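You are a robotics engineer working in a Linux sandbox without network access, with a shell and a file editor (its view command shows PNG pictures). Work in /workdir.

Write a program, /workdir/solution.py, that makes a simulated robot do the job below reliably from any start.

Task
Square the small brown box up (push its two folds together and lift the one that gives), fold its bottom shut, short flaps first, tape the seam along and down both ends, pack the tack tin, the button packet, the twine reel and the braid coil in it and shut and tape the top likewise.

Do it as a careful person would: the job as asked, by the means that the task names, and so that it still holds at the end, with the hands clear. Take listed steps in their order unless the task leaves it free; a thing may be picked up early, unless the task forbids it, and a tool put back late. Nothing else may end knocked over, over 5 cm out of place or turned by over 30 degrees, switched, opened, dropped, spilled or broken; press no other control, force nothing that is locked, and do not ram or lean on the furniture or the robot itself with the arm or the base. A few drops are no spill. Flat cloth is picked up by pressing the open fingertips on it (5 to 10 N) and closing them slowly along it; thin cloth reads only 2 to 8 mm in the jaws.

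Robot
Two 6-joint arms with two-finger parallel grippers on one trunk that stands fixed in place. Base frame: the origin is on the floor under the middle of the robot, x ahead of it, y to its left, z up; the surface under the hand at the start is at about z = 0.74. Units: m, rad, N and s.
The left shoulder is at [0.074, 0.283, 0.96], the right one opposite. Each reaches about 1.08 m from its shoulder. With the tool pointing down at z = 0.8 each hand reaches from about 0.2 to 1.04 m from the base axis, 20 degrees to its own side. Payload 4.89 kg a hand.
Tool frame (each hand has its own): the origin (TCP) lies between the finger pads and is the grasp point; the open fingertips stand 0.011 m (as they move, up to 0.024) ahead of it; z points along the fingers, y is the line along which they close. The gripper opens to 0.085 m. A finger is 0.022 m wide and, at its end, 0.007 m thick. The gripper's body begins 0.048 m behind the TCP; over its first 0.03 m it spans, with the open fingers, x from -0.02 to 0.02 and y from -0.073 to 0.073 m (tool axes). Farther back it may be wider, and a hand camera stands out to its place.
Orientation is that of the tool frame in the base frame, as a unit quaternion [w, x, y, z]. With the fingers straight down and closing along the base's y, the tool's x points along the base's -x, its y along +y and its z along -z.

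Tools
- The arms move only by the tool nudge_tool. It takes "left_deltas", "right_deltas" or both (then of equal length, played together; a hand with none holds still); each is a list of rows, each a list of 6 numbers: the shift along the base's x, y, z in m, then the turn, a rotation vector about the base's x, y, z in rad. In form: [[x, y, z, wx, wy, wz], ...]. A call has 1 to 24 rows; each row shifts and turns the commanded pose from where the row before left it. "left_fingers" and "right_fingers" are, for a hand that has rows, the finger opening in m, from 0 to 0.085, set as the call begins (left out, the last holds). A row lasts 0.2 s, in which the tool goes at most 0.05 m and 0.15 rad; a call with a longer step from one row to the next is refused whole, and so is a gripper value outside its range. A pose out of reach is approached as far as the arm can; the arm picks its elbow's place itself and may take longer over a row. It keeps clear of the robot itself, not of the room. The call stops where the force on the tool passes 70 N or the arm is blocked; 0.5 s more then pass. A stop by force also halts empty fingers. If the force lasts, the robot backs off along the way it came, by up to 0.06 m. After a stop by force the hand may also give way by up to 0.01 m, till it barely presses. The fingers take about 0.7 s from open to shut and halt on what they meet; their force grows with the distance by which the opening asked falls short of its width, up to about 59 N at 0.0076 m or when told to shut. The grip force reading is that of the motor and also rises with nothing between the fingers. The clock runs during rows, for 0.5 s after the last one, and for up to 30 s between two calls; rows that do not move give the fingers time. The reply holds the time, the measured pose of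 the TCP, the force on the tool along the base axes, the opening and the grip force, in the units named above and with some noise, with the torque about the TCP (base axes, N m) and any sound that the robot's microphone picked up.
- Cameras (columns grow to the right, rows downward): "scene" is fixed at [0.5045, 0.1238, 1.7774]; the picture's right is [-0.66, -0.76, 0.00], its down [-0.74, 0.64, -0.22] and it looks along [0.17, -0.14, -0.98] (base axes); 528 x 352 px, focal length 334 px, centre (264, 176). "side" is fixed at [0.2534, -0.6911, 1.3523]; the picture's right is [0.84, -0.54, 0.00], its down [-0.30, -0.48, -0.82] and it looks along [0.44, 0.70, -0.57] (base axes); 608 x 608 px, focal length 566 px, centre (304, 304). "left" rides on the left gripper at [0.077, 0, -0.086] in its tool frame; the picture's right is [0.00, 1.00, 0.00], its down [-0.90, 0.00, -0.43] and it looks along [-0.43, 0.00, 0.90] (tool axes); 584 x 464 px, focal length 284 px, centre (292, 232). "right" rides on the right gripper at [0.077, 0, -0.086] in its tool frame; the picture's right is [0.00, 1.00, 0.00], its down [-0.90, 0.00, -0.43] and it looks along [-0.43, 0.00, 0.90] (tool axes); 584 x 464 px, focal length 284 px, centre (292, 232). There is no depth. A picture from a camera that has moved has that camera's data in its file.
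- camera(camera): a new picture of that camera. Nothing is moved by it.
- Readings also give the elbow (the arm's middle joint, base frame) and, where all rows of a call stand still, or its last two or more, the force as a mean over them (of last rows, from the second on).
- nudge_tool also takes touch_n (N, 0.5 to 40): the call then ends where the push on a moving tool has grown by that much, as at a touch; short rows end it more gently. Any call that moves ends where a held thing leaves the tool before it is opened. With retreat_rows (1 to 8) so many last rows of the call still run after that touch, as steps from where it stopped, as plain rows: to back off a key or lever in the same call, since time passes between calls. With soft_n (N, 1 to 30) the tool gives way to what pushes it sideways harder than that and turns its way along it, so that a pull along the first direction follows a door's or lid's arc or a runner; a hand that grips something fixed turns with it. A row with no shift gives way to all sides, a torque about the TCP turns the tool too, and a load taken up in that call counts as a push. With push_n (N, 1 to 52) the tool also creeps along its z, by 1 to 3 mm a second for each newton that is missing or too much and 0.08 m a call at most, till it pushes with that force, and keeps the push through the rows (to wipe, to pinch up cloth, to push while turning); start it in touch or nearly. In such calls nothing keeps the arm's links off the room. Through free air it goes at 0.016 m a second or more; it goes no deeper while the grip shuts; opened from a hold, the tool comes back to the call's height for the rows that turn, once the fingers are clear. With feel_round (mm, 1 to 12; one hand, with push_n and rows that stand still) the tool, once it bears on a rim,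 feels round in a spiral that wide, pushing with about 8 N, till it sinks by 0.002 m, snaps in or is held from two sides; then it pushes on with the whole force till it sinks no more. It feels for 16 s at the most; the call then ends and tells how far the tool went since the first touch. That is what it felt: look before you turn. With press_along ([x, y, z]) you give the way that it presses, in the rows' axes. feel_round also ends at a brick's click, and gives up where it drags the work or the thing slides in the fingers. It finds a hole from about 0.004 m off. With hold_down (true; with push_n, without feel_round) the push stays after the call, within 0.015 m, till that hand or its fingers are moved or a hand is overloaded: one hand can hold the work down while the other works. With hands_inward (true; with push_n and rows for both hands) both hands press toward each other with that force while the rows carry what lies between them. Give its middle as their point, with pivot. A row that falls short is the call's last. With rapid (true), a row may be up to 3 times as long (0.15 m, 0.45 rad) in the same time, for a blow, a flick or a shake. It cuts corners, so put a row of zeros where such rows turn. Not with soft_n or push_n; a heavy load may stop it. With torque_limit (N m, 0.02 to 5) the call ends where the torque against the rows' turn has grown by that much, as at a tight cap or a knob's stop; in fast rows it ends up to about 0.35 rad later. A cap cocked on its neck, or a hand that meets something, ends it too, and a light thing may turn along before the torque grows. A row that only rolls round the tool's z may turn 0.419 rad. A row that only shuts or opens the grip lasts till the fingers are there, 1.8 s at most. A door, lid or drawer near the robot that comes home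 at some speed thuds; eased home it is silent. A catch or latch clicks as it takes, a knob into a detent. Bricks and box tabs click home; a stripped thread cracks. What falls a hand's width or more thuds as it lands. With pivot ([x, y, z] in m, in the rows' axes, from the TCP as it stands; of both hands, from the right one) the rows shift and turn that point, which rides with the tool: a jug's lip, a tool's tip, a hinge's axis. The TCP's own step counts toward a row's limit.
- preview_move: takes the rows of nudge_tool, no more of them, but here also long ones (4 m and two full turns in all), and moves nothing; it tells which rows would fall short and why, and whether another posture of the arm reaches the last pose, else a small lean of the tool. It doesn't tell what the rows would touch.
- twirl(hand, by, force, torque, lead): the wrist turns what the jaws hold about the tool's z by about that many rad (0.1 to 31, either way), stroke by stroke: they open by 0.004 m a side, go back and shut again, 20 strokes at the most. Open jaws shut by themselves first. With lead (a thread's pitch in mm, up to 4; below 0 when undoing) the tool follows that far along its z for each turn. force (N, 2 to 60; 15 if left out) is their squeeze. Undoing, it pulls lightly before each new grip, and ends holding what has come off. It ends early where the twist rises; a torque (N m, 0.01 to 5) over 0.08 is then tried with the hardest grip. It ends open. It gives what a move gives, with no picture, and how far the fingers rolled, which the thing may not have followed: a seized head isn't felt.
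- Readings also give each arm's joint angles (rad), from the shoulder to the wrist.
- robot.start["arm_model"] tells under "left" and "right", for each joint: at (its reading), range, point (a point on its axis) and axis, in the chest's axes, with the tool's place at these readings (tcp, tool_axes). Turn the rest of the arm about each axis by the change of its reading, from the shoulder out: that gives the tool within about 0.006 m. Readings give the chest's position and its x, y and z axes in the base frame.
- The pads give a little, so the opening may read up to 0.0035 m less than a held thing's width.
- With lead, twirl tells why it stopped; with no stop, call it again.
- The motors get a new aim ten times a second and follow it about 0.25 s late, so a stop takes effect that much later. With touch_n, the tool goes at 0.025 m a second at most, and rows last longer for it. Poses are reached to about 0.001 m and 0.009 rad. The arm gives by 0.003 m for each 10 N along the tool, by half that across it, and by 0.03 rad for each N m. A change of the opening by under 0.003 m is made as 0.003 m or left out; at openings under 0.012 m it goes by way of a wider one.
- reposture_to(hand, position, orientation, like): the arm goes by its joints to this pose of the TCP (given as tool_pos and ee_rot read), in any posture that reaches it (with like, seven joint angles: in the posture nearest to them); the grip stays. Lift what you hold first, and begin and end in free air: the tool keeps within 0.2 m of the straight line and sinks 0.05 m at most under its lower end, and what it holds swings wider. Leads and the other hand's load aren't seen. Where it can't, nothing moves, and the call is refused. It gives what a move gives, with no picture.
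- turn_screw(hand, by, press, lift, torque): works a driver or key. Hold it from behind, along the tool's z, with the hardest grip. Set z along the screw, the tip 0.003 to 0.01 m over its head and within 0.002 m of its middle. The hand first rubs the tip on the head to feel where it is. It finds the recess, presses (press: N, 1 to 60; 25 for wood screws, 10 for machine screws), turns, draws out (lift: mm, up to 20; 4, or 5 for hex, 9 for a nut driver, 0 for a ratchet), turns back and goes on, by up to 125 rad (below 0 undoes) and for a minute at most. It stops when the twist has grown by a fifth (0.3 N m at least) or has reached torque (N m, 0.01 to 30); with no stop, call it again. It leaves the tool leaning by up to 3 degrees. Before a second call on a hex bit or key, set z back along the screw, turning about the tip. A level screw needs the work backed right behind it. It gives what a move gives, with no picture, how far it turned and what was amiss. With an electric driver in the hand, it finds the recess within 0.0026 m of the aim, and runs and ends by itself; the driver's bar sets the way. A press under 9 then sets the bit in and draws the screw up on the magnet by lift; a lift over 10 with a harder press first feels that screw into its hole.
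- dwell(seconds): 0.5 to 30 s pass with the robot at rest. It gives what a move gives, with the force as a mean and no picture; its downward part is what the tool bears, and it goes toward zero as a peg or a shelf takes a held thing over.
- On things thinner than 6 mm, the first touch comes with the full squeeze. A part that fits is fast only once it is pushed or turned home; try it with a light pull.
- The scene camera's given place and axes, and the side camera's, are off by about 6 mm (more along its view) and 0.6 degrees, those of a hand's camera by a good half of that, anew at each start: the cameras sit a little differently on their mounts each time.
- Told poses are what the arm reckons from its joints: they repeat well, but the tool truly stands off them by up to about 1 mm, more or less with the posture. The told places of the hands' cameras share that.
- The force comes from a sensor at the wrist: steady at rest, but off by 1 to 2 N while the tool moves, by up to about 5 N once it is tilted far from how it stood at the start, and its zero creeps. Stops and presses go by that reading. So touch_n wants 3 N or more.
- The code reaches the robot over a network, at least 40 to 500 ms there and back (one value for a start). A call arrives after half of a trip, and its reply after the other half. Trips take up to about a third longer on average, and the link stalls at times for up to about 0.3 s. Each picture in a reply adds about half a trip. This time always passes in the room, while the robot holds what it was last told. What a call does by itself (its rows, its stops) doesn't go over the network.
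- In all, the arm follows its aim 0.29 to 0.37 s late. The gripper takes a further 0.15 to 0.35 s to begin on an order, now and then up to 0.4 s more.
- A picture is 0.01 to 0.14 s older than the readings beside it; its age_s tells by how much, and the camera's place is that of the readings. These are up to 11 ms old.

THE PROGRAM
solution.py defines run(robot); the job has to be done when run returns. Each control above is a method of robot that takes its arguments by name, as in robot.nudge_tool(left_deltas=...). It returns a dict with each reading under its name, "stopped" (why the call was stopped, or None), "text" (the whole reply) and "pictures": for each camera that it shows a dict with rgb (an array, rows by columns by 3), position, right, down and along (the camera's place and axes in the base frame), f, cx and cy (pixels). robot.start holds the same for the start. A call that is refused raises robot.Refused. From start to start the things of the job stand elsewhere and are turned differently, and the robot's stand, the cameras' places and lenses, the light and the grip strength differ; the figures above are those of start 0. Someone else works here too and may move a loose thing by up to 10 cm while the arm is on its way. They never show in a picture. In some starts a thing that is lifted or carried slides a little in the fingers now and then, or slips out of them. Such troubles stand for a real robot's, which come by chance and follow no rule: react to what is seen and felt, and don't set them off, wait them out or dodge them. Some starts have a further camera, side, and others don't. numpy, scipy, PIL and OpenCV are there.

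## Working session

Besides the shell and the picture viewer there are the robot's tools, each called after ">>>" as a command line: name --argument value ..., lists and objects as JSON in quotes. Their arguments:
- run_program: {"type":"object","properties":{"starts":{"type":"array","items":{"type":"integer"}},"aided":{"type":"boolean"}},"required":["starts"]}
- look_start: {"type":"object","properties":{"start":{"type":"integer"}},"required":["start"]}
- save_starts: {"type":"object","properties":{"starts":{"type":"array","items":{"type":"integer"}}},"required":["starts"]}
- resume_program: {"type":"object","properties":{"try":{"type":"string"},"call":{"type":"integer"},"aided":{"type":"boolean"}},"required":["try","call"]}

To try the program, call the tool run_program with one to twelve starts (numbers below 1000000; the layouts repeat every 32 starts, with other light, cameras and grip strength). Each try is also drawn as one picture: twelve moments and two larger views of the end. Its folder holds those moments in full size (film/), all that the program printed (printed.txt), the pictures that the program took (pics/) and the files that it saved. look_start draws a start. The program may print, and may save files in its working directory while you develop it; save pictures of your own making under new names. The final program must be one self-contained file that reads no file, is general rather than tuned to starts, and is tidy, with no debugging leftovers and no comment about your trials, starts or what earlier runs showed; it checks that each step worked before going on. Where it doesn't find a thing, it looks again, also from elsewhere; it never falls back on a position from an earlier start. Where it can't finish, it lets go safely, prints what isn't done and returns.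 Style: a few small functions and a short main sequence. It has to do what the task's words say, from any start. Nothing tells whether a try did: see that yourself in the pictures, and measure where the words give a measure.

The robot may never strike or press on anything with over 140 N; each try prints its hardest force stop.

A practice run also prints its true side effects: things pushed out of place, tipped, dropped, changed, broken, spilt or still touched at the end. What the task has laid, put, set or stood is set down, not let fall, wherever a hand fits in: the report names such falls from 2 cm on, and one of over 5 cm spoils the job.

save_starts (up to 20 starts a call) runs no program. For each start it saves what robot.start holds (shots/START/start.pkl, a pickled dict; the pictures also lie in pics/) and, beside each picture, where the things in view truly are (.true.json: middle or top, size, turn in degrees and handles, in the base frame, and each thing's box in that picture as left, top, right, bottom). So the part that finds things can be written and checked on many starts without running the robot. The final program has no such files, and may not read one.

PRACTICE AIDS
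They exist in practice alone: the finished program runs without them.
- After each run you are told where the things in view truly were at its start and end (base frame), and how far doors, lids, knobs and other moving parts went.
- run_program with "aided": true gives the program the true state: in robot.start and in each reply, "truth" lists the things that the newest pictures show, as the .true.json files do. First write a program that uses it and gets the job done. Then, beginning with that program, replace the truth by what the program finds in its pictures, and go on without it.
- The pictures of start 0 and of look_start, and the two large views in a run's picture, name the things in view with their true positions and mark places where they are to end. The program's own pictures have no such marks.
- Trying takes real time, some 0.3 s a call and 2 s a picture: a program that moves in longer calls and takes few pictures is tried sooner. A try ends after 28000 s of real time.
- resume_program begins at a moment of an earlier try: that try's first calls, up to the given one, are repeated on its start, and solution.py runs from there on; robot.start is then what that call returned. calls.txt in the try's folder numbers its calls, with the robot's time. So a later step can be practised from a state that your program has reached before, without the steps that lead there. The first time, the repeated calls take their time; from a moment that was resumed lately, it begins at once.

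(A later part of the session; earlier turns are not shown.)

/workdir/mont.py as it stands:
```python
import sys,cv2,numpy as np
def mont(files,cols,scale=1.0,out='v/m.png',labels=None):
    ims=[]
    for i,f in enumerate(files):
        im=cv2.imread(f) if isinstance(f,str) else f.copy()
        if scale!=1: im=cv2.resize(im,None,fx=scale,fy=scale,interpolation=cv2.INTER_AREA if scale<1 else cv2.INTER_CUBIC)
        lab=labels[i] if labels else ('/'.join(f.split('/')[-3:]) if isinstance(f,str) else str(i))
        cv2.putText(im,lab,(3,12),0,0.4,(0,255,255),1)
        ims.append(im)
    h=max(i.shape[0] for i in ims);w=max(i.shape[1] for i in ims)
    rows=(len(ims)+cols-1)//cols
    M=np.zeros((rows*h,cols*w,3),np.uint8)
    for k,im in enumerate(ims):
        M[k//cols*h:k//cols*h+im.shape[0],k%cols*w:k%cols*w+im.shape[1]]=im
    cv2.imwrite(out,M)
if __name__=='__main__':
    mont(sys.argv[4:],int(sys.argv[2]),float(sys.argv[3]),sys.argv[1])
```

View /workdir/v/a.png

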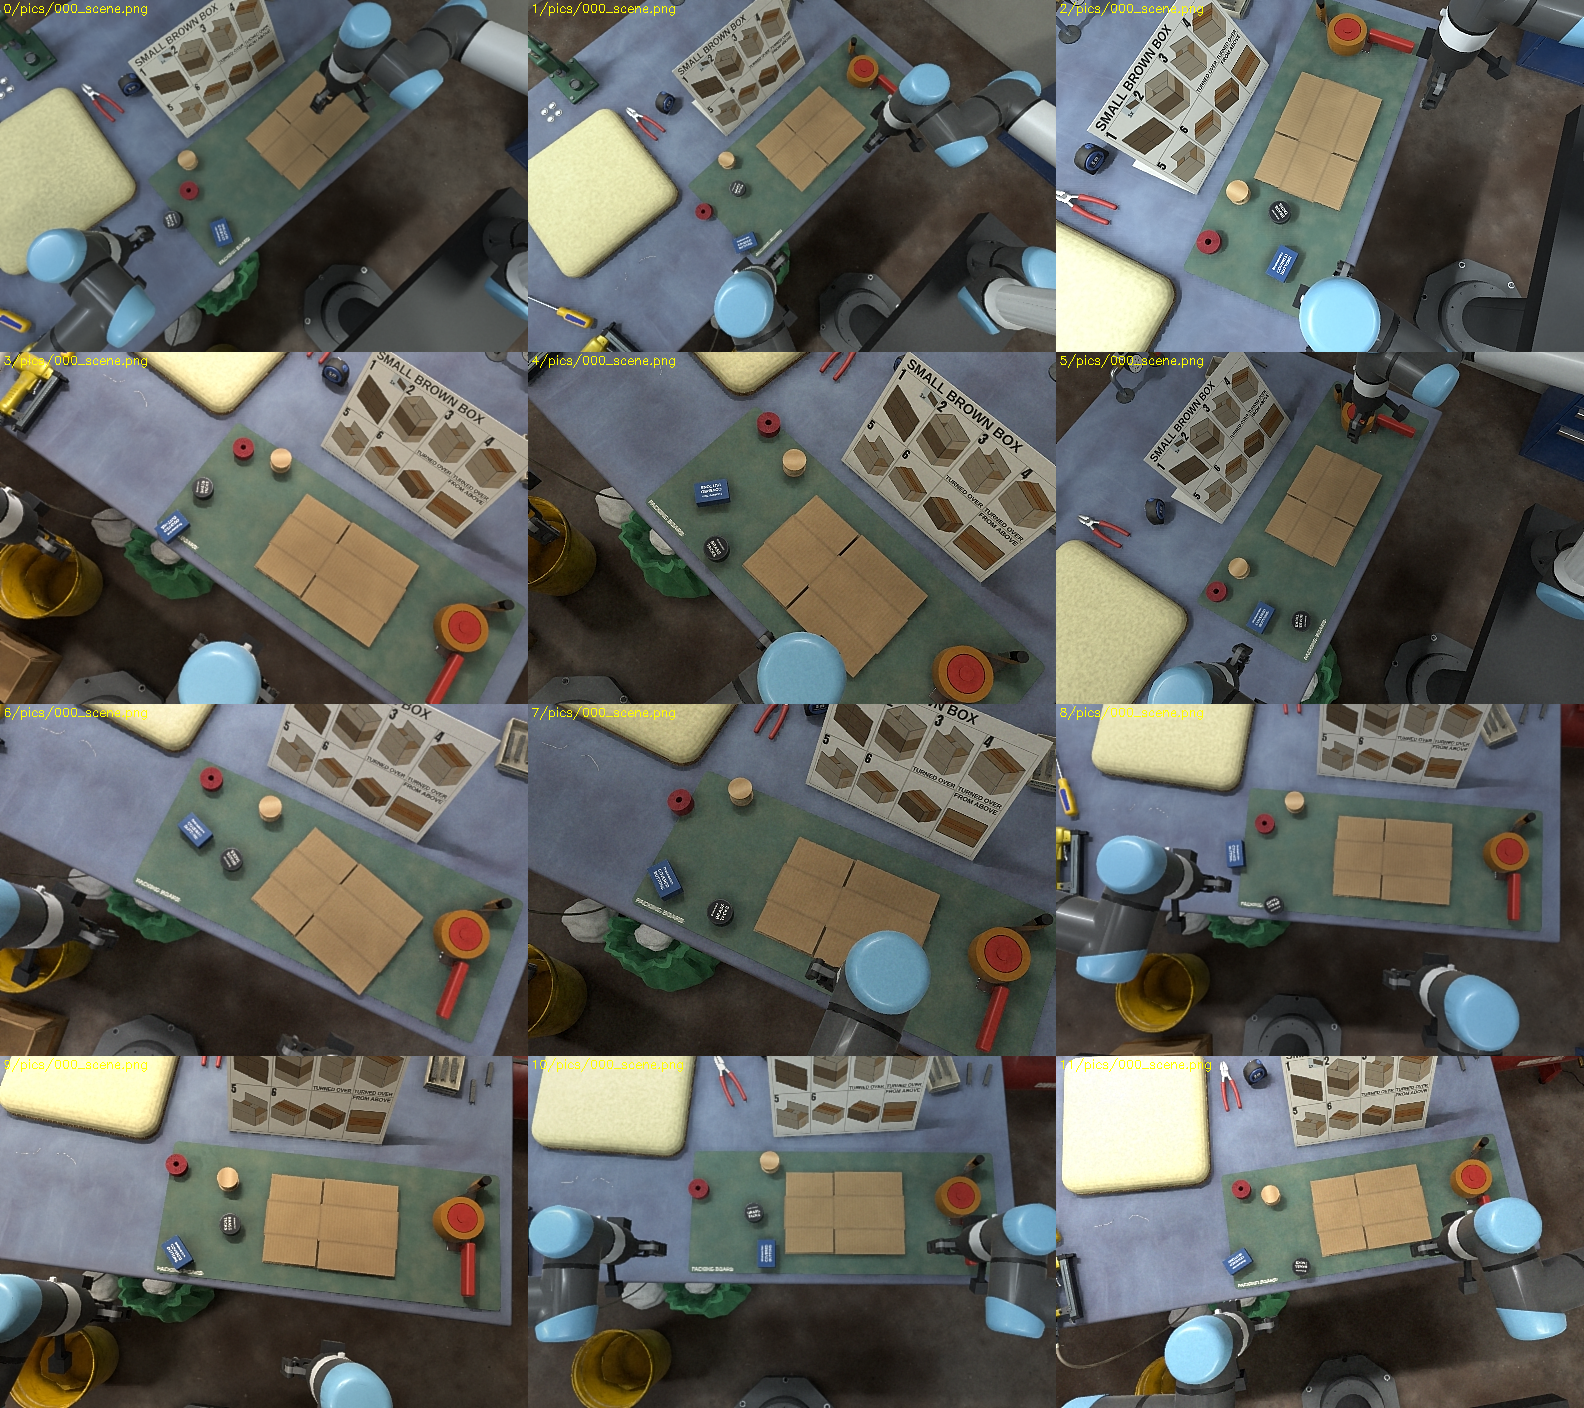

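View /workdir/v/b.png

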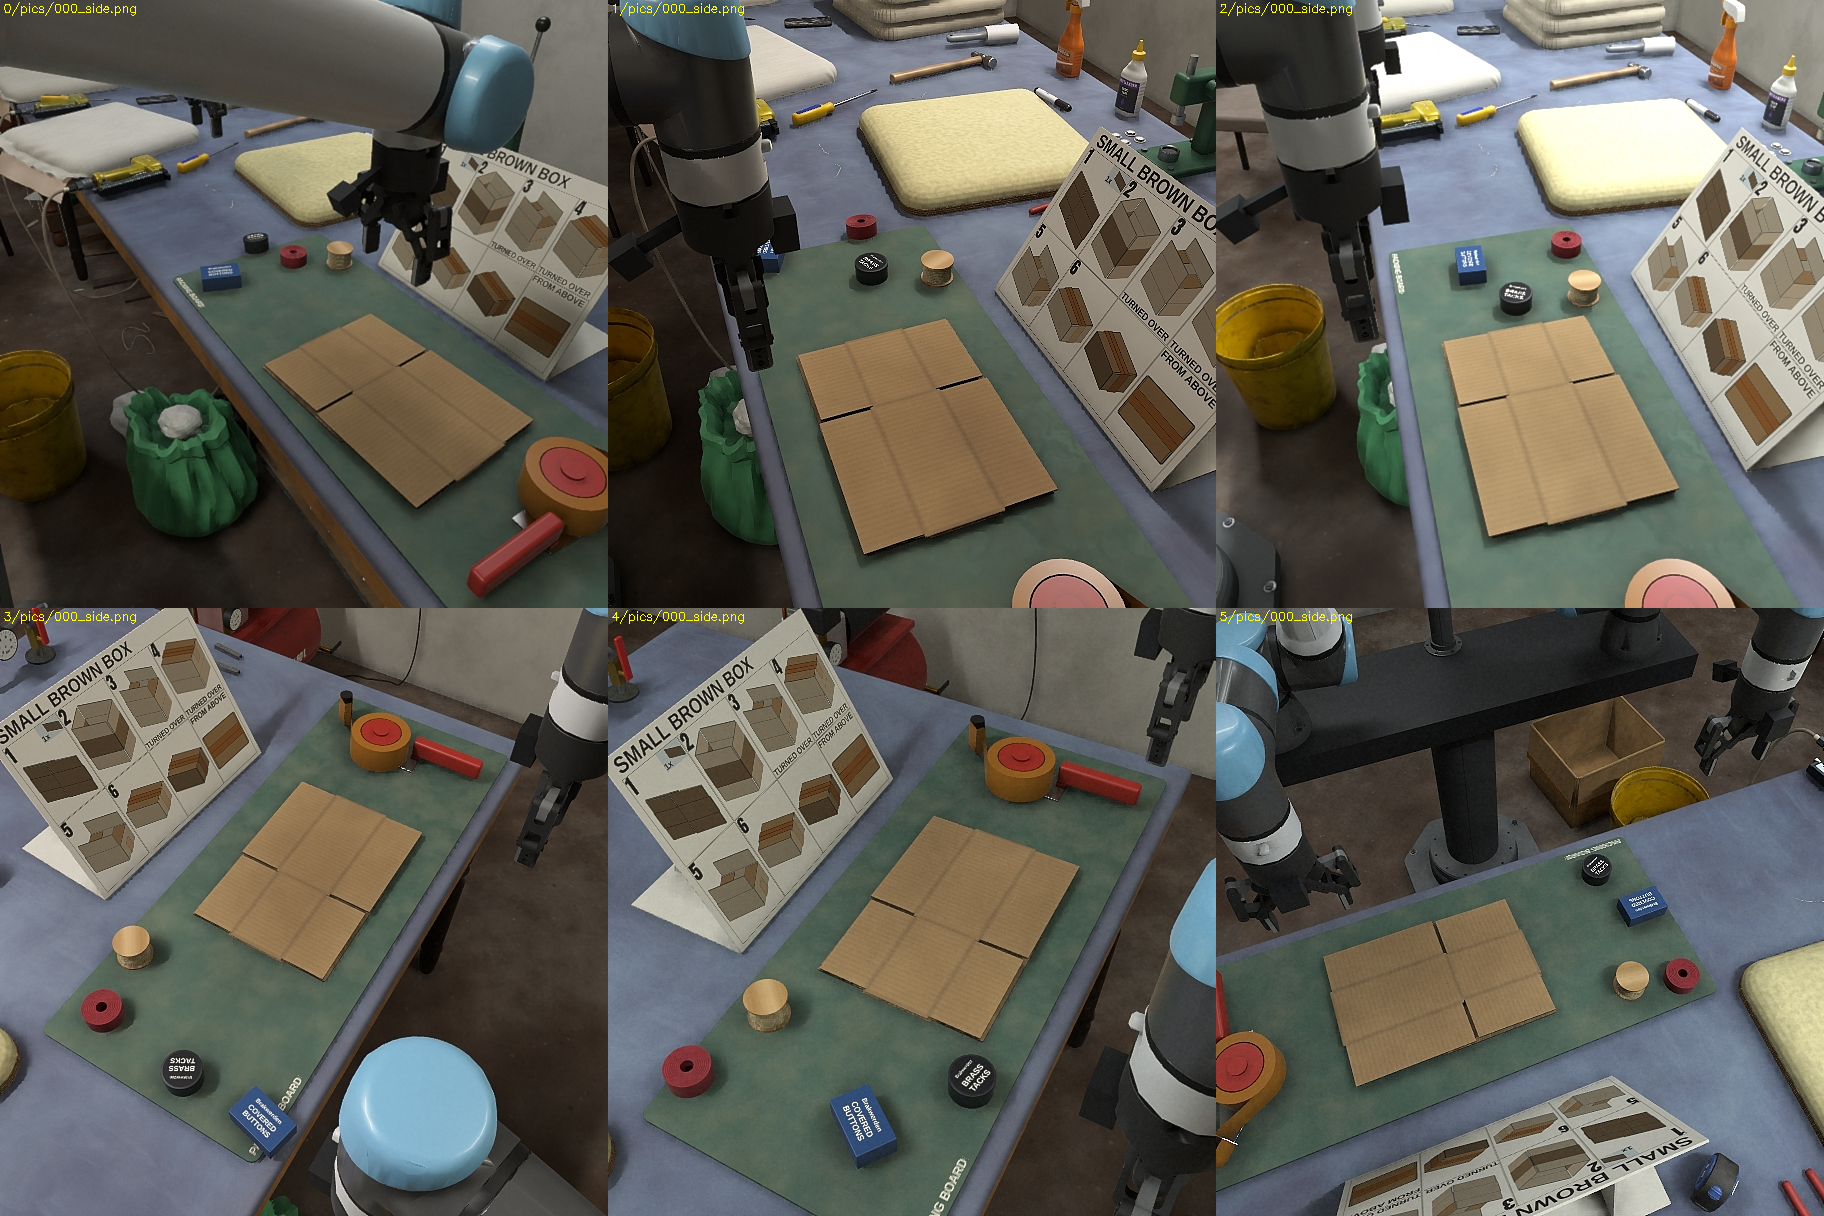

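```bash
cd /workdir; python3 - <<'E'
import json,pickle
names=set()
for s in range(32):
    T={}
    for c in ('scene','left','right','side'):
        try:
            for t in json.load(open(f'shots/{s}/pics/000_{c}.true.json'))['things']: T[t['name']]=t
        except FileNotFoundError: pass
    names|=set(T)
    d=pickle.load(open(f'shots/{s}/start.pkl','rb'))
    def g(n,k='centre'):
        t=T.get(n)
        return (str(t[k])+' %d/%d'%(t['yaw'],t.get('tilt',0))) if t else '-'
    print(s,len(d['pictures']),'board',g('packing board'),'box',g('small brown box inside','top'),T['small brown box inside']['size'],'gun',g('red tape gun'))
    print('     ',*[g(n) for n in('tack tin','button packet','twine reel','braid coil')], T['small brown box back wall']['pivot'] if 'small brown box back wall' in T else '', T['small brown box back wall']['now'] if 'small brown box back wall' in T else '')
print(names)
E
```

```text
0 4 board [0.73, -0.18, 0.743] -90/0 box [0.655, -0.17, 0.819] -85/0 [0.188, 0.128] gun -
      [0.752, 0.271, 0.759] 160/10 [0.626, 0.185, 0.761] -21/0 [0.867, 0.123, 0.765] 83/0 [0.79, 0.18, 0.758] -90/0 [0.717, -0.406, 0.755] 178.0
1 4 board [0.78, -0.33, 0.743] -90/0 box [0.733, -0.26, 0.819] -90/0 [0.188, 0.128] gun -
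      [0.82, -0.011, 0.761] -68/0 [0.668, 0.096, 0.761] -112/0 [0.921, -0.053, 0.765] 26/0 [0.844, 0.125, 0.756] -147/9 [0.775, -0.5, 0.755] 178.0
2 4 board [0.78, -0.23, 0.743] -90/0 box [0.733, -0.16, 0.819] -90/0 [0.188, 0.128] gun -
      [0.792, -0.002, 0.761] -32/0 [0.738, 0.109, 0.761] -95/0 [0.908, -0.011, 0.765] 175/0 [0.923, 0.127, 0.758] 75/0 [0.775, -0.4, 0.755] 178.0
3 4 board - box [0.833, -0.26, 0.819] -90/0 [0.188, 0.128] gun -
      [0.844, 0.062, 0.761] 31/0 [0.718, 0.062, 0.761] 167/0 [1.024, -0.058, 0.765] 132/0 [0.997, 0.044, 0.758] -53/0  
4 4 board [0.88, -0.28, 0.743] -90/0 box [0.833, -0.21, 0.819] -90/0 [0.188, 0.128] gun [0.878, -0.605, 0.775] 0/0
      [0.742, -0.05, 0.761] -102/0 [0.824, 0.056, 0.761] 145/0 [1.009, -0.025, 0.765] -42/0 [1.039, 0.092, 0.758] 128/0 [0.875, -0.45, 0.755] 178.0
5 4 board [0.73, -0.28, 0.743] -90/0 box [0.683, -0.21, 0.819] -90/0 [0.188, 0.128] gun [0.728, -0.605, 0.775] 0/0
      [0.617, 0.068, 0.761] 115/0 [0.72, 0.11, 0.761] -90/0 [0.845, 0.021, 0.765] 82/0 [0.867, 0.107, 0.758] -62/0 [0.725, -0.45, 0.755] 178.0
6 4 board [0.833, -0.282, 0.743] -90/0 box [0.786, -0.238, 0.819] -106/0 [0.188, 0.128] gun -
      [0.803, -0.042, 0.761] 58/0 [0.831, 0.069, 0.761] -111/0 [0.957, -0.071, 0.765] 126/0 [0.966, 0.094, 0.758] -18/0 [0.758, -0.48, 0.755] 178.0
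7 4 board [0.88, -0.23, 0.743] -90/0 box [0.833, -0.16, 0.819] -90/0 [0.188, 0.128] gun [0.878, -0.555, 0.775] 0/0
      [0.759, 0.015, 0.761] 4/0 [0.774, 0.158, 0.761] -127/0 [1.032, 0.103, 0.765] -42/0 [0.954, 0.219, 0.757] 102/10 [0.875, -0.4, 0.755] 178.0
8 4 board [0.78, -0.28, 0.743] -90/0 box [0.733, -0.21, 0.819] -90/0 [0.188, 0.128] gun -
      [0.614, 0.051, 0.761] 121/0 [0.752, 0.176, 0.759] -169/8 [0.918, 0.019, 0.765] -82/0 [0.848, 0.101, 0.758] 42/0 [0.775, -0.45, 0.755] 178.0
9 4 board [0.878, -0.302, 0.743] -89/0 box [0.83, -0.233, 0.819] -89/0 [0.188, 0.128] gun -
      [0.834, -0.045, 0.761] -169/0 [0.745, 0.077, 0.761] -139/0 [0.952, -0.021, 0.765] 7/0 [0.975, 0.119, 0.758] 53/0 [0.877, -0.472, 0.755] 178.0
10 4 board [0.83, -0.18, 0.743] -90/0 box [0.783, -0.11, 0.819] -90/0 [0.188, 0.128] gun [0.828, -0.505, 0.775] 0/0
      [0.82, 0.077, 0.761] -79/0 [0.704, 0.039, 0.761] 1/0 [0.968, 0.034, 0.765] 82/0 [0.889, 0.237, 0.758] -133/0 [0.825, -0.35, 0.755] 178.0
11 4 board [0.78, -0.13, 0.743] -90/0 box [0.733, -0.06, 0.819] -90/0 [0.188, 0.128] gun -
      [0.635, 0.104, 0.761] 77/0 [0.681, 0.287, 0.761] 115/0 [0.864, 0.162, 0.765] -176/0 [0.899, 0.249, 0.758] 22/0 [0.775, -0.3, 0.755] 178.0
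12 4 board - box [0.816, -0.277, 0.819] -94/0 [0.188, 0.128] gun -
      [0.737, -0.127, 0.761] -15/0 [0.784, 0.127, 0.761] -43/0 [0.976, -0.084, 0.765] -179/0 [0.959, 0.111, 0.758] 87/0 [0.841, -0.519, 0.755] 178.0
13 4 board [0.73, -0.28, 0.743] -90/0 box [0.683, -0.21, 0.819] -90/0 [0.188, 0.128] gun [0.728, -0.605, 0.775] 0/0
      [0.75, -0.017, 0.761] -76/0 [0.659, -0.033, 0.761] -106/0 [0.854, -0.036, 0.765] 27/0 [0.785, 0.118, 0.758] -141/0 [0.725, -0.45, 0.755] 178.0
14 4 board [0.875, -0.292, 0.743] -91/0 box [0.829, -0.221, 0.819] -91/0 [0.188, 0.128] gun [0.87, -0.617, 0.775] -1/0
      [0.776, -0.071, 0.761] -132/0 [0.805, 0.106, 0.761] -141/0 [1.035, 0.002, 0.765] -108/0 [0.933, 0.119, 0.758] 25/0 [0.868, -0.462, 0.755] 178.0
15 4 board [0.876, -0.239, 0.743] -89/0 box [0.828, -0.169, 0.819] -89/0 [0.188, 0.128] gun -
      [0.852, 0.205, 0.761] 100/13 [0.799, 0.072, 0.761] -11/0 [0.966, -0.015, 0.765] 124/0 [0.939, 0.147, 0.758] -104/0 [0.874, -0.409, 0.755] 178.0
16 4 board [0.88, -0.33, 0.743] -90/0 box [0.833, -0.26, 0.819] -90/0 [0.188, 0.128] gun -
      [0.81, 0.057, 0.761] -91/0 [0.727, -0.019, 0.761] -176/0 [1.017, -0.029, 0.765] 107/0 [0.942, 0.116, 0.758] 122/11 [0.875, -0.5, 0.755] 178.0
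17 4 board [0.83, -0.18, 0.743] -90/0 box [0.783, -0.11, 0.819] -90/0 [0.188, 0.128] gun [0.828, -0.505, 0.775] 0/0
      [0.724, 0.074, 0.761] -82/0 [0.805, 0.095, 0.761] 80/0 [0.936, 0.084, 0.765] 162/0 [0.89, 0.18, 0.758] -90/0 [0.825, -0.35, 0.755] 178.0
18 4 board [0.778, -0.289, 0.743] -91/0 box [0.731, -0.218, 0.819] -91/0 [0.188, 0.128] gun [0.772, -0.613, 0.775] -1/0
      [0.668, -0.07, 0.761] 90/0 [0.652, 0.081, 0.761] 69/0 [0.877, -0.037, 0.765] -114/0 [0.886, 0.138, 0.758] -128/0 [0.771, -0.458, 0.755] 178.0
19 4 board [0.725, -0.185, 0.743] -90/0 box [0.679, -0.114, 0.819] -90/0 [0.188, 0.128] gun -
      [0.59, 0.126, 0.761] 178/0 [0.691, 0.141, 0.761] -7/0 [0.812, 0.044, 0.765] 2/0 [0.808, 0.183, 0.758] -135/0 [0.719, -0.355, 0.755] 178.0
20 4 board [0.83, -0.23, 0.743] -90/0 box [0.771, -0.172, 0.819] -100/0 [0.188, 0.128] gun -
      [0.7, 0.207, 0.761] 19/0 [0.672, 0.036, 0.761] -7/0 [0.953, 0.039, 0.765] 124/0 [0.935, 0.136, 0.758] -124/0 [0.77, -0.415, 0.755] 178.0
21 4 board [0.724, -0.236, 0.743] -89/0 box [0.676, -0.167, 0.819] -89/0 [0.188, 0.128] gun -
      [0.749, 0.218, 0.759] -105/9 [0.624, 0.036, 0.761] -65/0 [0.871, 0.046, 0.765] 36/0 [0.781, 0.124, 0.758] -89/0 [0.721, -0.406, 0.755] 178.0
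22 4 board [0.775, -0.236, 0.743] -90/0 box [0.66, -0.179, 0.819] -86/0 [0.188, 0.128] gun [0.771, -0.561, 0.775] 0/0
      [0.808, 0.093, 0.761] 15/0 [0.614, 0.053, 0.761] -78/0 [0.911, -0.011, 0.765] -132/0 [0.874, 0.176, 0.758] -167/0 [0.717, -0.416, 0.755] 178.0
23 4 board [0.782, -0.186, 0.743] -89/0 box [0.734, -0.116, 0.819] -89/0 [0.188, 0.128] gun -
      [0.648, 0.046, 0.761] 125/0 [0.712, 0.223, 0.761] -178/0 [0.859, 0.044, 0.765] 123/0 [0.845, 0.243, 0.758] 162/0 [0.779, -0.355, 0.755] 178.0
24 4 board [0.83, -0.18, 0.743] -90/0 box [0.783, -0.11, 0.819] -90/0 [0.188, 0.128] gun [0.828, -0.505, 0.775] 0/0
      [0.661, 0.064, 0.761] 179/0 [0.831, 0.074, 0.761] 131/0 [0.958, 0.058, 0.765] 90/0 [0.957, 0.179, 0.758] -123/0 [0.825, -0.35, 0.755] 178.0
25 4 board [0.824, -0.3, 0.743] -91/0 box [0.777, -0.23, 0.819] -91/0 [0.188, 0.128] gun -
      [0.693, -0.022, 0.761] -40/0 [0.837, 0.07, 0.761] -97/0 [0.927, -0.053, 0.765] -164/0 [0.985, 0.076, 0.758] 49/0 [0.817, -0.47, 0.755] 178.0
26 4 board [0.78, -0.28, 0.743] -90/0 box [0.733, -0.21, 0.819] -90/0 [0.188, 0.128] gun -
      [0.748, 0.149, 0.761] 38/0 [0.722, 0.042, 0.761] 167/0 [0.852, -0.014, 0.765] 87/0 [0.917, 0.091, 0.758] -51/0 [0.775, -0.45, 0.755] 178.0
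27 4 board [0.772, -0.3, 0.743] -90/0 box [0.725, -0.23, 0.819] -90/0 [0.188, 0.128] gun -
      [0.755, -0.034, 0.761] 107/0 [0.771, 0.115, 0.761] 74/0 [0.882, -0.094, 0.765] -100/0 [0.884, 0.078, 0.758] -66/0 [0.768, -0.469, 0.755] 178.0
28 4 board [0.88, -0.28, 0.743] -90/0 box [0.833, -0.21, 0.819] -90/0 [0.188, 0.128] gun -
      [0.743, -0.066, 0.761] 28/0 [0.807, 0.136, 0.761] -59/0 [1.034, -0.039, 0.765] -10/0 [1.029, 0.108, 0.758] -110/0 [0.875, -0.45, 0.755] 178.0
29 4 board [0.78, -0.23, 0.743] -90/0 box [0.733, -0.16, 0.819] -90/0 [0.188, 0.128] gun -
      [0.678, 0.036, 0.761] -157/0 [0.737, 0.191, 0.761] 172/0 [0.894, 0.033, 0.765] 123/0 [0.901, 0.131, 0.758] -113/0 [0.775, -0.4, 0.755] 178.0
30 4 board [0.83, -0.28, 0.743] -90/0 box [0.783, -0.21, 0.819] -90/0 [0.188, 0.128] gun [0.828, -0.605, 0.775] 0/0
      [0.67, -0.015, 0.761] 157/0 [0.712, 0.14, 0.761] -92/0 [0.966, 0.011, 0.765] -17/0 [0.881, -0.056, 0.758] -16/0 [0.825, -0.45, 0.755] 178.0
31 4 board [0.833, -0.161, 0.743] -91/0 box [0.767, -0.151, 0.819] -96/0 [0.188, 0.128] gun -
      [0.677, 0.192, 0.761] -48/0 [0.795, 0.21, 0.761] -123/0 [0.938, 0.036, 0.765] 147/0 [0.912, 0.239, 0.758] 93/0 [0.785, -0.394, 0.755] 178.0
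{'small brown box front bottom flap', 'small brown box left bottom flap', 'braid coil', 'small brown box', 'small brown box back bottom flap', 'small brown box right top flap', 'packing board', 'red tape gun', 'small brown box left top flap', 'small brown box back top flap', 'small brown box left wall', 'small brown box front top flap', 'twine reel', 'loose thread', 'button packet', 'small brown box right wall', 'tack tin', 'small brown box inside', 'small brown box back wall', 'small brown box right bottom flap'}
```

>>> look_start --start 4

```text
time_s: 0.0
left_tool_pos: [0.5471, 0.1213, 1.0339]
left_ee_rot: [0.0, 0.0, 1.0, 0.0]
left_contact_force: [0.0, 0.0, 0.0]
left_wrist_torque: [0.0, 0.0, 0.0]
left_grip_width: 0.085
left_grip_force: 0.0
left_joint angles: [0.312, 0.182, 0.0, 1.653, 1.834, 1.571, 0.312]
left_elbow: [0.1311, 0.39, 1.3781]
right_tool_pos: [0.673, -0.3625, 1.0703]
right_ee_rot: [0.0, 0.0, 1.0, -0.001]
right_contact_force: [0.0, 0.0, 0.0]
right_wrist_torque: [0.0, 0.0, 0.0]
right_grip_width: 0.085
right_grip_force: 0.0
right_joint angles: [-0.124, 0.269, 0.0, 1.449, 1.719, 1.573, -0.126]
right_elbow: [0.1728, -0.4269, 1.3702]
chest position: [-0.0001, -0.0, 0.96]
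chest axes: [[1.0, -0.0002, 0.0], [0.0002, 1.0, 0.0], [0.0, 0.0, 1.0]]
pictures: runs/003_start4/pics/000_scene.png, runs/003_start4/pics/000_right.png, runs/003_start4/pics/000_left.png, runs/003_start4/pics/000_side.png
```

```bash
cd /workdir; ls; ls runs runs/*
```

```text
mont.py
pics
runs
shots
start0
v
runs:
003_start4

runs/003_start4:
pics
```

View /workdir/runs/003_start4/pics/000_side.png

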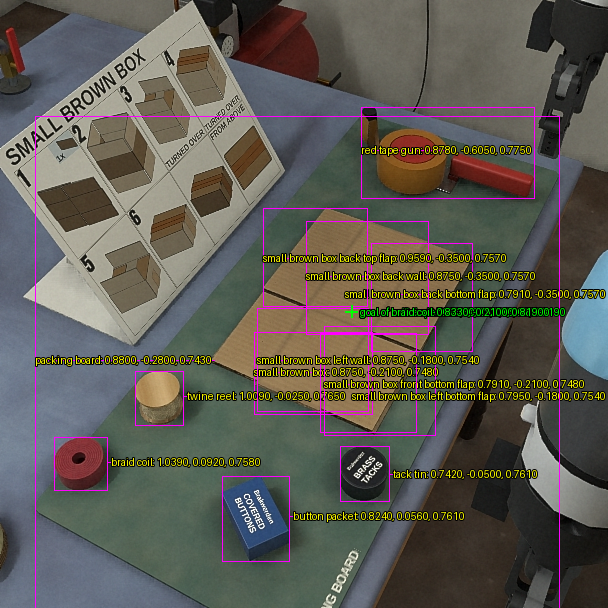

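```bash
cd /workdir; cat > lib.py <<'E'
import numpy as np, json, cv2, os
from scipy.spatial.transform import Rotation as Rot
np.set_printoptions(precision=4,suppress=True,linewidth=200)
A=np.array
def unit(v): v=A(v,float); return v/np.linalg.norm(v)
def q2R(q): return Rot.from_quat([q[1],q[2],q[3],q[0]]).as_matrix()
def R2q(R): q=Rot.from_matrix(R).as_quat(); return [q[3],q[0],q[1],q[2]]
def rv(v): return Rot.from_rotvec(v).as_matrix()
def rz(a): return rv([0,0,a])
def frame(z,y):
    z=unit(z); y=A(y,float); y=unit(y-z*(y@z)); return np.column_stack([np.cross(y,z),y,z])
DOWN=frame([0,0,-1],[0,1,0])
D=np.radians
class Bot:
    def __init__(s,robot):
        s.r=robot; s.last=robot.start; s.cmd={}; s.sync()
    def pose(s,h): return A(s.last[h+'_tool_pos']), q2R(s.last[h+'_ee_rot'])
    def sync(s,hs=('left','right')):
        for h in hs: s.cmd[h]=s.pose(h)
    def F(s,h): return A(s.last[h+'_contact_force'])
    def rows(s,paths,step=0.04,turn=0.13):
        cur=dict(s.cmd); out={h:[] for h in paths}
        n=max(len(p) for p in paths.values())
        for i in range(n):
            d={}
            for h,p in paths.items():
                P,R=p[min(i,len(p)-1)]
                P=cur[h][0] if P is None else A(P,float); R=cur[h][1] if R is None else R
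                d[h]=(P-cur[h][0],Rot.from_matrix(R@cur[h][1].T).as_rotvec()); cur[h]=(P,R)
            k=max(1,*[int(np.ceil(max(np.linalg.norm(a)/step,np.linalg.norm(b)/turn))) for a,b in d.values()])
            for h,(a,b) in d.items(): out[h]+=[list(map(float,np.r_[a,b]/k))]*k
        return out,cur
    def go(s,left=None,right=None,lf=None,rf=None,step=0.04,turn=0.13,tag='',hold=0,**kw):
        paths={h:(p if isinstance(p,list) else [p]) for h,p in(('left',left),('right',right)) if p is not None}
        if lf is not None: paths.setdefault('left',[(None,None)])
        if rf is not None: paths.setdefault('right',[(None,None)])
        rows,end=s.rows(paths,step,turn)
        for h in rows: rows[h]+=[[0.]*6]*hold
        n=len(next(iter(rows.values())))
        for i in range(0,n,24):
            a={h+'_deltas':r[i:i+24] for h,r in rows.items()}
            if i==0:
                if lf is not None: a['left_fingers']=lf
                if rf is not None: a['right_fingers']=rf
            s.last=s.r.nudge_tool(**a,**kw)
            if s.last['stopped']:
                s.sync(list(paths)); break
        else: s.cmd=end
        s.log(tag,paths)
        return s.last['stopped']
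    def log(s,tag,hs=('left','right')):
        t='t=%.1f %s'%(s.last['time_s'],tag)
        for h in hs:
            P,R=s.pose(h); e=Rot.from_matrix(R@s.cmd[h][1].T).magnitude()
            t+=' | %s p=%s err=%s/%.3f F=%s w=%.4f g=%.0f'%(h[0],P,np.round((P-s.cmd[h][0])*1000,1),e,s.F(h),s.last[h+'_grip_width'],s.last[h+'_grip_force'])
        if s.last['stopped']: t+=' STOP: '+str(s.last['stopped'])
        print(t)
    def cam(s,c):
        r=s.r.camera(camera=c); s.lastcam=r
        if 'truth' in r: s.truth={t['name']:t for t in r['truth']}
        return r['pictures'][c]
def look_from(campos,target,y):
    """tool pose that puts the hand camera at campos looking at target, picture's right about y"""
    al=unit(A(target)-A(campos)); y=unit(A(y,float)-al*(al@A(y,float))); dn=np.cross(al,y)
    Ct=np.column_stack([[0,1,0],[-0.9015,0,-0.4328],[-0.4328,0,0.9015]])
    R=np.column_stack([y,dn,al])@Ct.T
    return A(campos)-R@A([0.077,0,-0.086]),R
E
cat > solution.py <<'E'
import sys,os
sys.path.insert(0,'/workdir')
from lib import *
def run(robot):
    print(os.getcwd(), [x for x in dir(robot) if not x.startswith('_')])
    b=Bot(robot)
    g=A([0.728,-0.605,0.775])
    b.go(right=([0.72,-0.605,0.92],DOWN)); print(b.last['text']); print(b.last.keys(), list(b.last['pictures']))
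    b.cam('right'); print(b.lastcam.keys())
    b.go(right=([0.80,-0.605,0.90],DOWN)); b.cam('right')
    b.go(right=look_from(g+[0.0,0.17,0.17],g+[0.04,0,0],[1,0,0])); b.cam('right')
    b.go(right=look_from(g+[-0.03,0.16,0.12],g+[0.0,0,-0.01],[1,0,0])); b.cam('right')
    b.go(right=([0.72,-0.605,0.98],DOWN))
    b.go(right=look_from(g+[0.02,-0.16,0.15],g+[0.04,0,-0.01],[-1,0,0])); b.cam('right')
    b.go(right=([0.72,-0.5,1.0],DOWN))
    b.go(right=look_from([0.76,-0.26,1.02],[1.02,-0.26,0.86],[0,1,0])); b.cam('right')
    print(b.last['text'])
E
```

```text
(no output)
```

>>> run_program --starts '[5]' --aided true

```text
start 5: the program ran to its end; ended at 21 s after 14 calls; force stops 0; side effects: none; picture: runs/004_start5/film.png
truly, at the start (base frame, m): small brown box middle [0.725, -0.21, 0.748], turned -90.0 degrees; tack tin middle [0.617, 0.068, 0.761], turned 115.0 degrees; small brown box inside top [0.683, -0.21, 0.819], turned -90.0 degrees; button packet middle [0.72, 0.11, 0.761], turned -90.0 degrees; twine reel middle [0.845, 0.021, 0.765], turned 82.0 degrees; braid coil middle [0.867, 0.107, 0.758], turned -62.0 degrees; small brown box back wall middle [0.725, -0.35, 0.757], turned to 178.0 degrees (shut 90.0, open 0.0); small brown box back bottom flap middle [0.641, -0.35, 0.757], turned to 0.0 degrees (shut 90.0, open 0.0); small brown box back top flap middle [0.809, -0.35, 0.757], turned to 0.0 degrees (shut 90.0, open 0.0); packing board middle [0.73, -0.28, 0.743], turned -90.0 degrees; red tape gun middle [0.728, -0.605, 0.775], turned 0.0 degrees; small brown box front bottom flap middle [0.641, -0.21, 0.748], turned to 0.0 degrees (shut 90.0, open 0.0); small brown box left wall middle [0.725, -0.18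, 0.754], turned to 2.0 degrees (shut 90.0, open 0.0); small brown box left bottom flap middle [0.645, -0.18, 0.754], turned to 0.0 degrees (shut 90.0, open 0.0); small brown box front top flap middle [0.809, -0.21, 0.748], turned to 0.0 degrees (shut 90.0, open 0.0); small brown box left top flap middle [0.805, -0.18, 0.754], turned to 0.0 degrees (shut 90.0, open 0.0)
truly, at the end (base frame, m): small brown box middle [0.725, -0.21, 0.748], turned -90.0 degrees; tack tin middle [0.617, 0.068, 0.761], turned 115.0 degrees; small brown box inside top [0.683, -0.21, 0.819], turned -90.0 degrees; button packet middle [0.72, 0.11, 0.761], turned -90.0 degrees; twine reel middle [0.845, 0.021, 0.765], turned 82.0 degrees; braid coil middle [0.867, 0.107, 0.758], turned -62.0 degrees; brown box leaflet middle [1.065, -0.286, 0.873], turned -91.0 degrees; small brown box front top flap middle [0.809, -0.21, 0.748], turned to 0.0 degrees (shut 90.0, open 0.0); small brown box left top flap middle [0.805, -0.18, 0.754], turned to 0.0 degrees (shut 90.0, open 0.0); small brown box back top flap middle [0.809, -0.35, 0.757], turned to 0.0 degrees (shut 90.0, open 0.0); packing board middle [0.73, -0.28, 0.743], turned -90.0 degrees; small brown box left wall middle [0.725, -0.18, 0.754], turned to 2.0 degrees (shut 90.0, open 0.0); small brown box back wall middle [0.725, -0.35, 0.757], turned to 178.0 degrees (shut 90.0, open 0.0); small brown box left bottom flap middle [0.645, -0.18, 0.754], turned to 0.0 degrees (shut 90.0, open 0.0); small brown box front bottom flap middle [0.641, -0.21, 0.748], turned to 0.0 degrees (shut 90.0, open 0.0); small brown box back bottom flap middle [0.641, -0.35, 0.757], turned to 0.0 degrees (shut 90.0, open 0.0)
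truly, parts that move: small brown box back wall turns from 90 (shut) to 0 (open) degrees: 178 at the start, 178 to 178 on the way, 178 at the end; small brown box back bottom flap turns from 90 (shut) to 0 (open) degrees: 0 at the start, 0 to 0 on the way, 0 at the end; small brown box back top flap turns from 90 (shut) to 0 (open) degrees: 0 at the start, 0 to 0 on the way, 0 at the end; small brown box front bottom flap turns from 90 (shut) to 0 (open) degrees: 0 at the start, 0 to 0 on the way, 0 at the end; small brown box left wall turns from 90 (shut) to 0 (open) degrees: 2 at the start, 2 to 2 on the way, 2 at the end; small brown box left bottom flap turns from 90 (shut) to 0 (open) degrees: 0 at the start, 0 to 0 on the way, 0 at the end; small brown box front top flap turns from 90 (shut) to 0 (open) degrees: 0 at the start, 0 to 0 on the way, 0 at the end; small brown box left top flap turns from 90 (shut) to 0 (open) degrees: 0 at the start, 0 to 0 on the way, 0 at the end
]
right_tool_pos: [0.7194, -0.6051, 0.9197]
right_ee_rot: [0.0, 0.0, 1.0, 0.001]
right_contact_force: [-0.3, -0.2, -0.9]
right_wrist_torque: [0.04, -0.04, 0.01]
right_grip_width: 0.0852
right_grip_force: 0.0
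right_joint angles: [-0.471, 0.534, 0.0, 1.47, 2.002, 1.571, -0.471]
right_elbow: [0.2561, -0.5119, 1.3259]
right joints allow a turn about the tool's z of: [3.491, -2.443]
chest position: [-0.0001, -0.0001, 0.9599]
chest axes: [[1.0, -0.0001, 0.0], [0.0001, 1.0, 0.0], [0.0, 0.0, 1.0]]
dict_keys(['stopped', 'text', 'time_s', 'left_tool_pos', 'left_ee_rot', 'left_contact_force', 'left_wrist_torque', 'left_grip_width', 'left_grip_force', 'left_joint angles', 'left_elbow', 'right_tool_pos', 'right_ee_rot', 'right_contact_force', 'right_wrist_torque', 'right_grip_width', 'right_grip_force', 'right_joint angles', 'right_elbow', "right joints allow a turn about the tool's z of", 'chest position', 'chest axes', 'truth', 'pictures']) []
dict_keys(['stopped', 'text', 'taken', 'truth', 'pictures'])
t=3.5  | r p=[ 0.7999 -0.6046  0.9001] err=[-0.1  0.4  0.1]/0.003 F=[-0.6 -0.3 -0.4] w=0.0852 g=0
t=6.9  | r p=[ 0.7464 -0.5351  0.8901] err=[ 0.2 -0.  -0.3]/0.003 F=[-0.3 -0.3 -0.1] w=0.0852 g=0
t=8.3  | r p=[ 0.7137 -0.5512  0.8504] err=[-0.3 -0.8 -0.4]/0.003 F=[-0.1 -1.5  0.7] w=0.0852 g=0
t=11.6  | r p=[ 0.7201 -0.6046  0.9801] err=[0.1 0.4 0.1]/0.007 F=[ 0.6  0.1 -0.1] w=0.0852 g=0
t=14.8  | r p=[ 0.7574 -0.6636  0.8695] err=[-0.4  0.6 -0.2]/0.005 F=[ 0.9 -0.1 -0.9] w=0.0852 g=0
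t=18.1  | r p=[ 0.7201 -0.4988  1.0002] err=[0.1 1.2 0.2]/0.003 F=[ 0.  -0.1  0. ] w=0.0852 g=0
t=20.5  | r p=[ 0.8712 -0.2585  0.99  ] err=[-0.1  1.5  0.7]/0.002 F=[-0.7  0.3 -0.5] w=0.0852 g=0
time_s: 20.5
left_tool_pos: [0.6614, 0.2453, 1.0194]
left_ee_rot: [0.0, 0.0, 1.0, 0.0]
left_contact_force: [0.1, -0.1, 0.3]
left_wrist_torque: [0.02, 0.02, 0.01]
left_grip_width: 0.0852
left_grip_force: 0.1
left_joint angles: [0.068, 0.319, 0.0, 1.515, 1.834, 1.571, 0.068]
left_elbow: [0.1929, 0.4042, 1.3639]
right_tool_pos: [0.8712, -0.2585, 0.99]
right_ee_rot: [0.282, 0.001, 0.96, 0.0]
right_contact_force: [-0.7, 0.3, -0.5]
right_wrist_torque: [-0.01, -0.14, 0.01]
right_grip_width: 0.0852
right_grip_force: 0.1
right_joint angles: [0.04, 0.62, 0.0, 1.388, 2.58, 1.595, 0.037]
right_elbow: [0.3069, -0.4029, 1.3062]
right joints allow a turn about the tool's z of: [2.967, -2.967]
chest position: [-0.0001, -0.0001, 0.9599]
chest axes: [[1.0, 0.0001, -0.0001], [-0.0001, 1.0, 0.0], [0.0001, 0.0, 1.0]]
```

```bash
cd /workdir; ls -R runs/004_start5 | head -60; head -30 runs/004_start5/printed.txt; cat runs/004_start5/calls.txt | cut -c1-200; python3 mont.py v/a.png 3 1.1 $(ls runs/004_start5/pics/*right.png | tail -6)
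```

```text
runs/004_start5:
calls.txt
film
film.png
pics
printed.txt
solution.py

runs/004_start5/film:
00_0s.png
01_0s.png
02_7s.png
03_7s.png
04_7s.png
05_15s.png
06_15s.png
07_20s.png
08_20s.png
09_20s.png
10_21s.png
11_21s.png

runs/004_start5/pics:
000_left.json
000_left.png
000_right.json
000_right.png
000_scene.json
000_scene.png
000_side.json
000_side.png
002_right.json
002_right.png
004_right.json
004_right.png
007_right.json
007_right.png
009_right.json
009_right.png
013_right.json
013_right.png
017_right.json
017_right.png
/workdir/runs/004_start5 ['Refused', 'start']
t=2.0  | r p=[ 0.7194 -0.6051  0.9197] err=[-0.6 -0.1 -0.3]/0.002 F=[-0.3 -0.2 -0.9] w=0.0852 g=0
time_s: 2.0
left_tool_pos: [0.6614, 0.2453, 1.0195]
left_ee_rot: [0.0, 0.0, 1.0, 0.0]
left_contact_force: [0.0, 0.5, 0.0]
left_wrist_torque: [-0.07, 0.01, 0.0]
left_grip_width: 0.0852
left_grip_force: 0.0
left_joint angles: [0.068, 0.319, 0.0, 1.515, 1.834, 1.571, 0.066]
left_elbow: [0.1929, 0.4042, 1.3639]
right_tool_pos: [0.7194, -0.6051, 0.9197]
right_ee_rot: [0.0, 0.0, 1.0, 0.001]
right_contact_force: [-0.3, -0.2, -0.9]
right_wrist_torque: [0.04, -0.04, 0.01]
right_grip_width: 0.0852
right_grip_force: 0.0
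right_joint angles: [-0.471, 0.534, 0.0, 1.47, 2.002, 1.571, -0.471]
right_elbow: [0.2561, -0.5119, 1.3259]
right joints allow a turn about the tool's z of: [3.491, -2.443]
chest position: [-0.0001, -0.0001, 0.9599]
chest axes: [[1.0, -0.0001, 0.0], [0.0001, 1.0, 0.0], [0.0, 0.0, 1.0]]
dict_keys(['stopped', 'text', 'time_s', 'left_tool_pos', 'left_ee_rot', 'left_contact_force', 'left_wrist_torque', 'left_grip_width', 'left_grip_force', 'left_joint angles', 'left_elbow', 'right_tool_pos', 'right_ee_rot', 'right_contact_force', 'right_wrist_torque', 'right_grip_width', 'right_grip_force', 'right_joint angles', 'right_elbow', "right joints allow a turn about the tool's z of", 'chest position', 'chest axes', 'truth', 'pictures']) []
dict_keys(['stopped', 'text', 'taken', 'truth', 'pictures'])
t=3.5  | r p=[ 0.7999 -0.6046  0.9001] err=[-0.1  0.4  0.1]/0.003 F=[-0.6 -0.3 -0.4] w=0.0852 g=0
t=6.9  | r p=[ 0.7464 -0.5351  0.8901] err=[ 0.2 -0.  -0.3]/0.003 F=[-0.3 -0.3 -0.1] w=0.0852 g=0
t=8.3  | r p=[ 0.7137 -0.5512  0.8504] err=[-0.3 -0.8 -0.4]/0.003 F=[-0.1 -1.5  0.7] w=0.0852 g=0
t=11.6  | r p=[ 0.7201 -0.6046  0.9801] err=[0.1 0.4 0.1]/0.007 F=[ 0.6  0.1 -0.1] w=0.0852 g=0
t=14.8  | r p=[ 0.7574 -0.6636  0.8695] err=[-0.4  0.6 -0.2]/0.005 F=[ 0.9 -0.1 -0.9] w=0.0852 g=0
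t=18.1  | r p=[ 0.7201 -0.4988  1.0002] err=[0.1 1.2 0.2]/0.003 F=[ 0.  -0.1  0. ] w=0.0852 g=0
1 2.0 s nudge_tool
2 2.1 s camera
3 3.5 s nudge_tool
4 3.6 s camera
5 6.9 s nudge_tool
6 7.0 s camera
7 8.3 s nudge_tool
8 8.4 s camera
9 11.6 s nudge_tool
10 14.8 s nudge_tool
11 14.9 s camera
12 18.1 s nudge_tool
13 20.5 s nudge_tool
14 20.6 s camera
```

View /workdir/v/a.png

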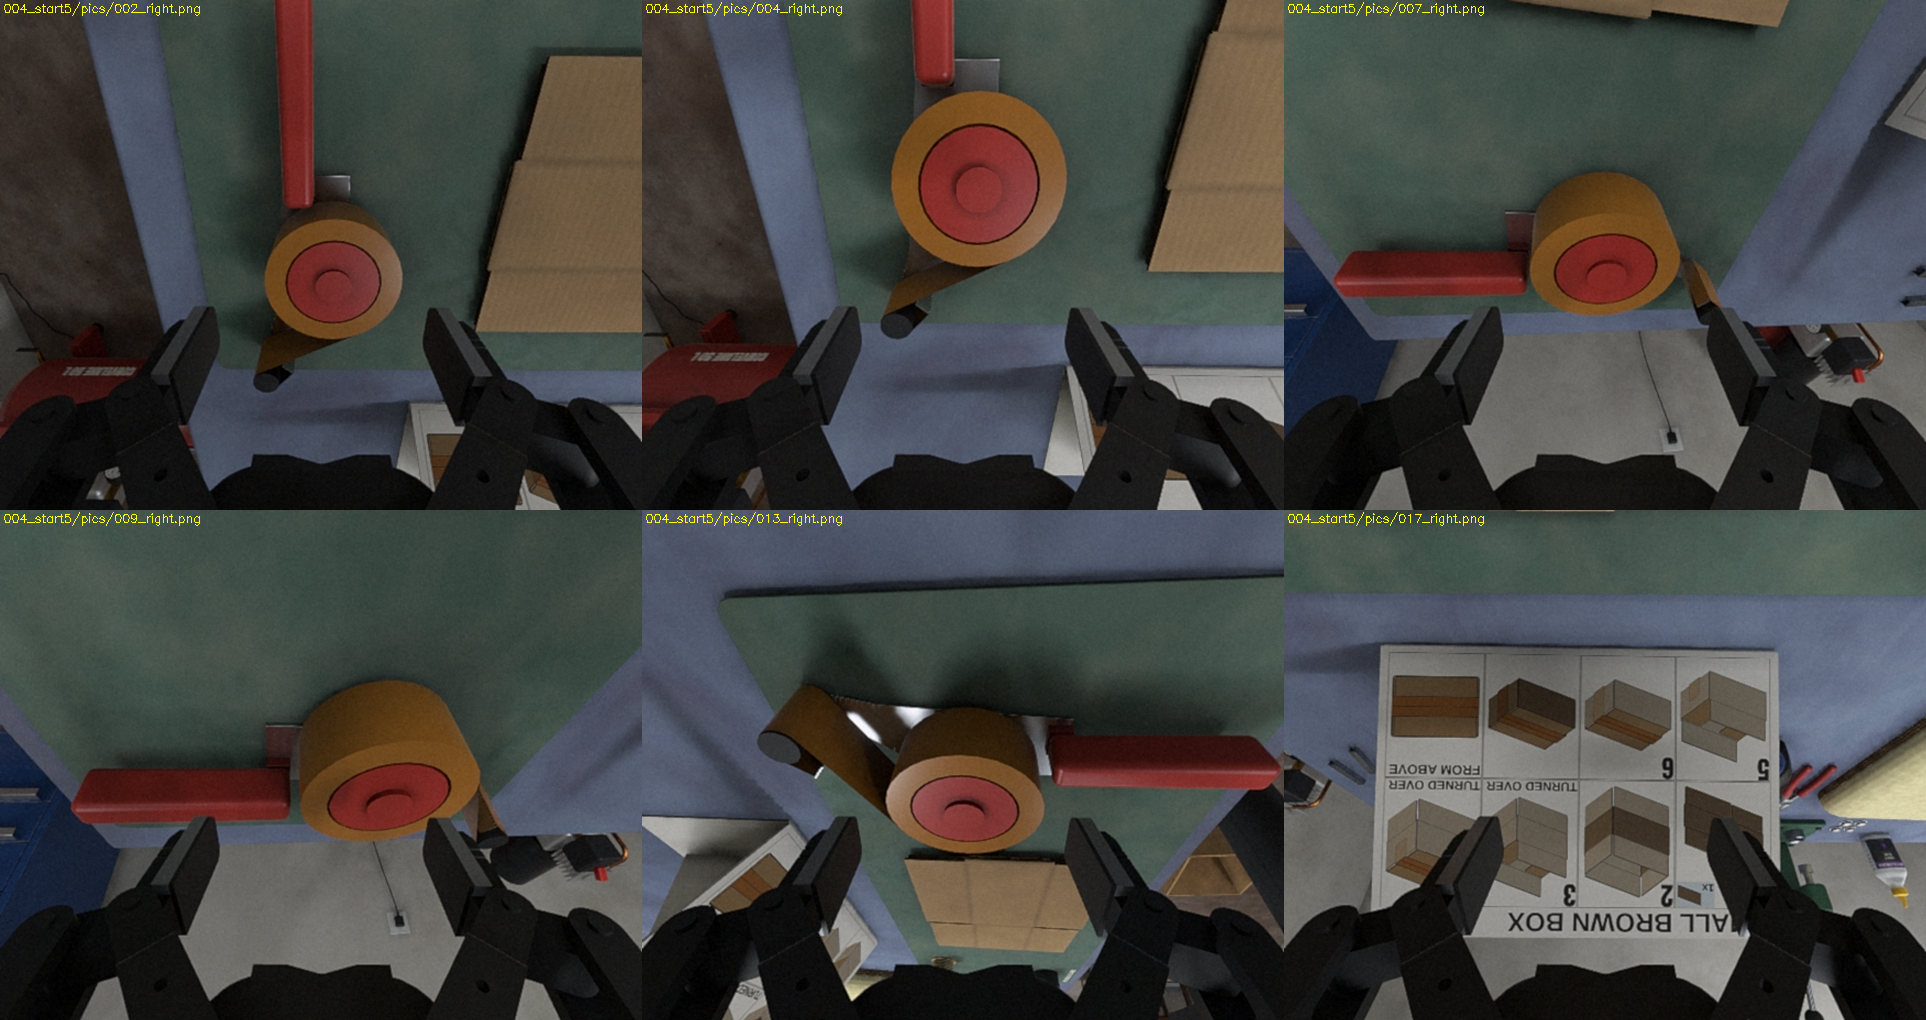

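```bash
cd /workdir; python3 - <<'E'
import cv2,numpy as np
def g(im,ga=0.65): return (255*(im/255.)**ga).astype(np.uint8)
p='runs/004_start5/pics/'
a=cv2.imread(p+'017_right.png')[110:400,70:470][::-1,::-1]
cv2.imwrite('v/a.png',g(cv2.resize(a,None,fx=4,fy=4,interpolation=cv2.INTER_CUBIC)))
a=cv2.resize(cv2.imread(p+'013_right.png')[130:330,80:280],None,fx=4,fy=4,interpolation=cv2.INTER_CUBIC)
b=cv2.resize(cv2.imread(p+'004_right.png')[170:330,190:350],None,fx=5,fy=5,interpolation=cv2.INTER_CUBIC)
cv2.imwrite('v/b.png',g(np.hstack([a,b])))
E
```

```text
(no output)
```

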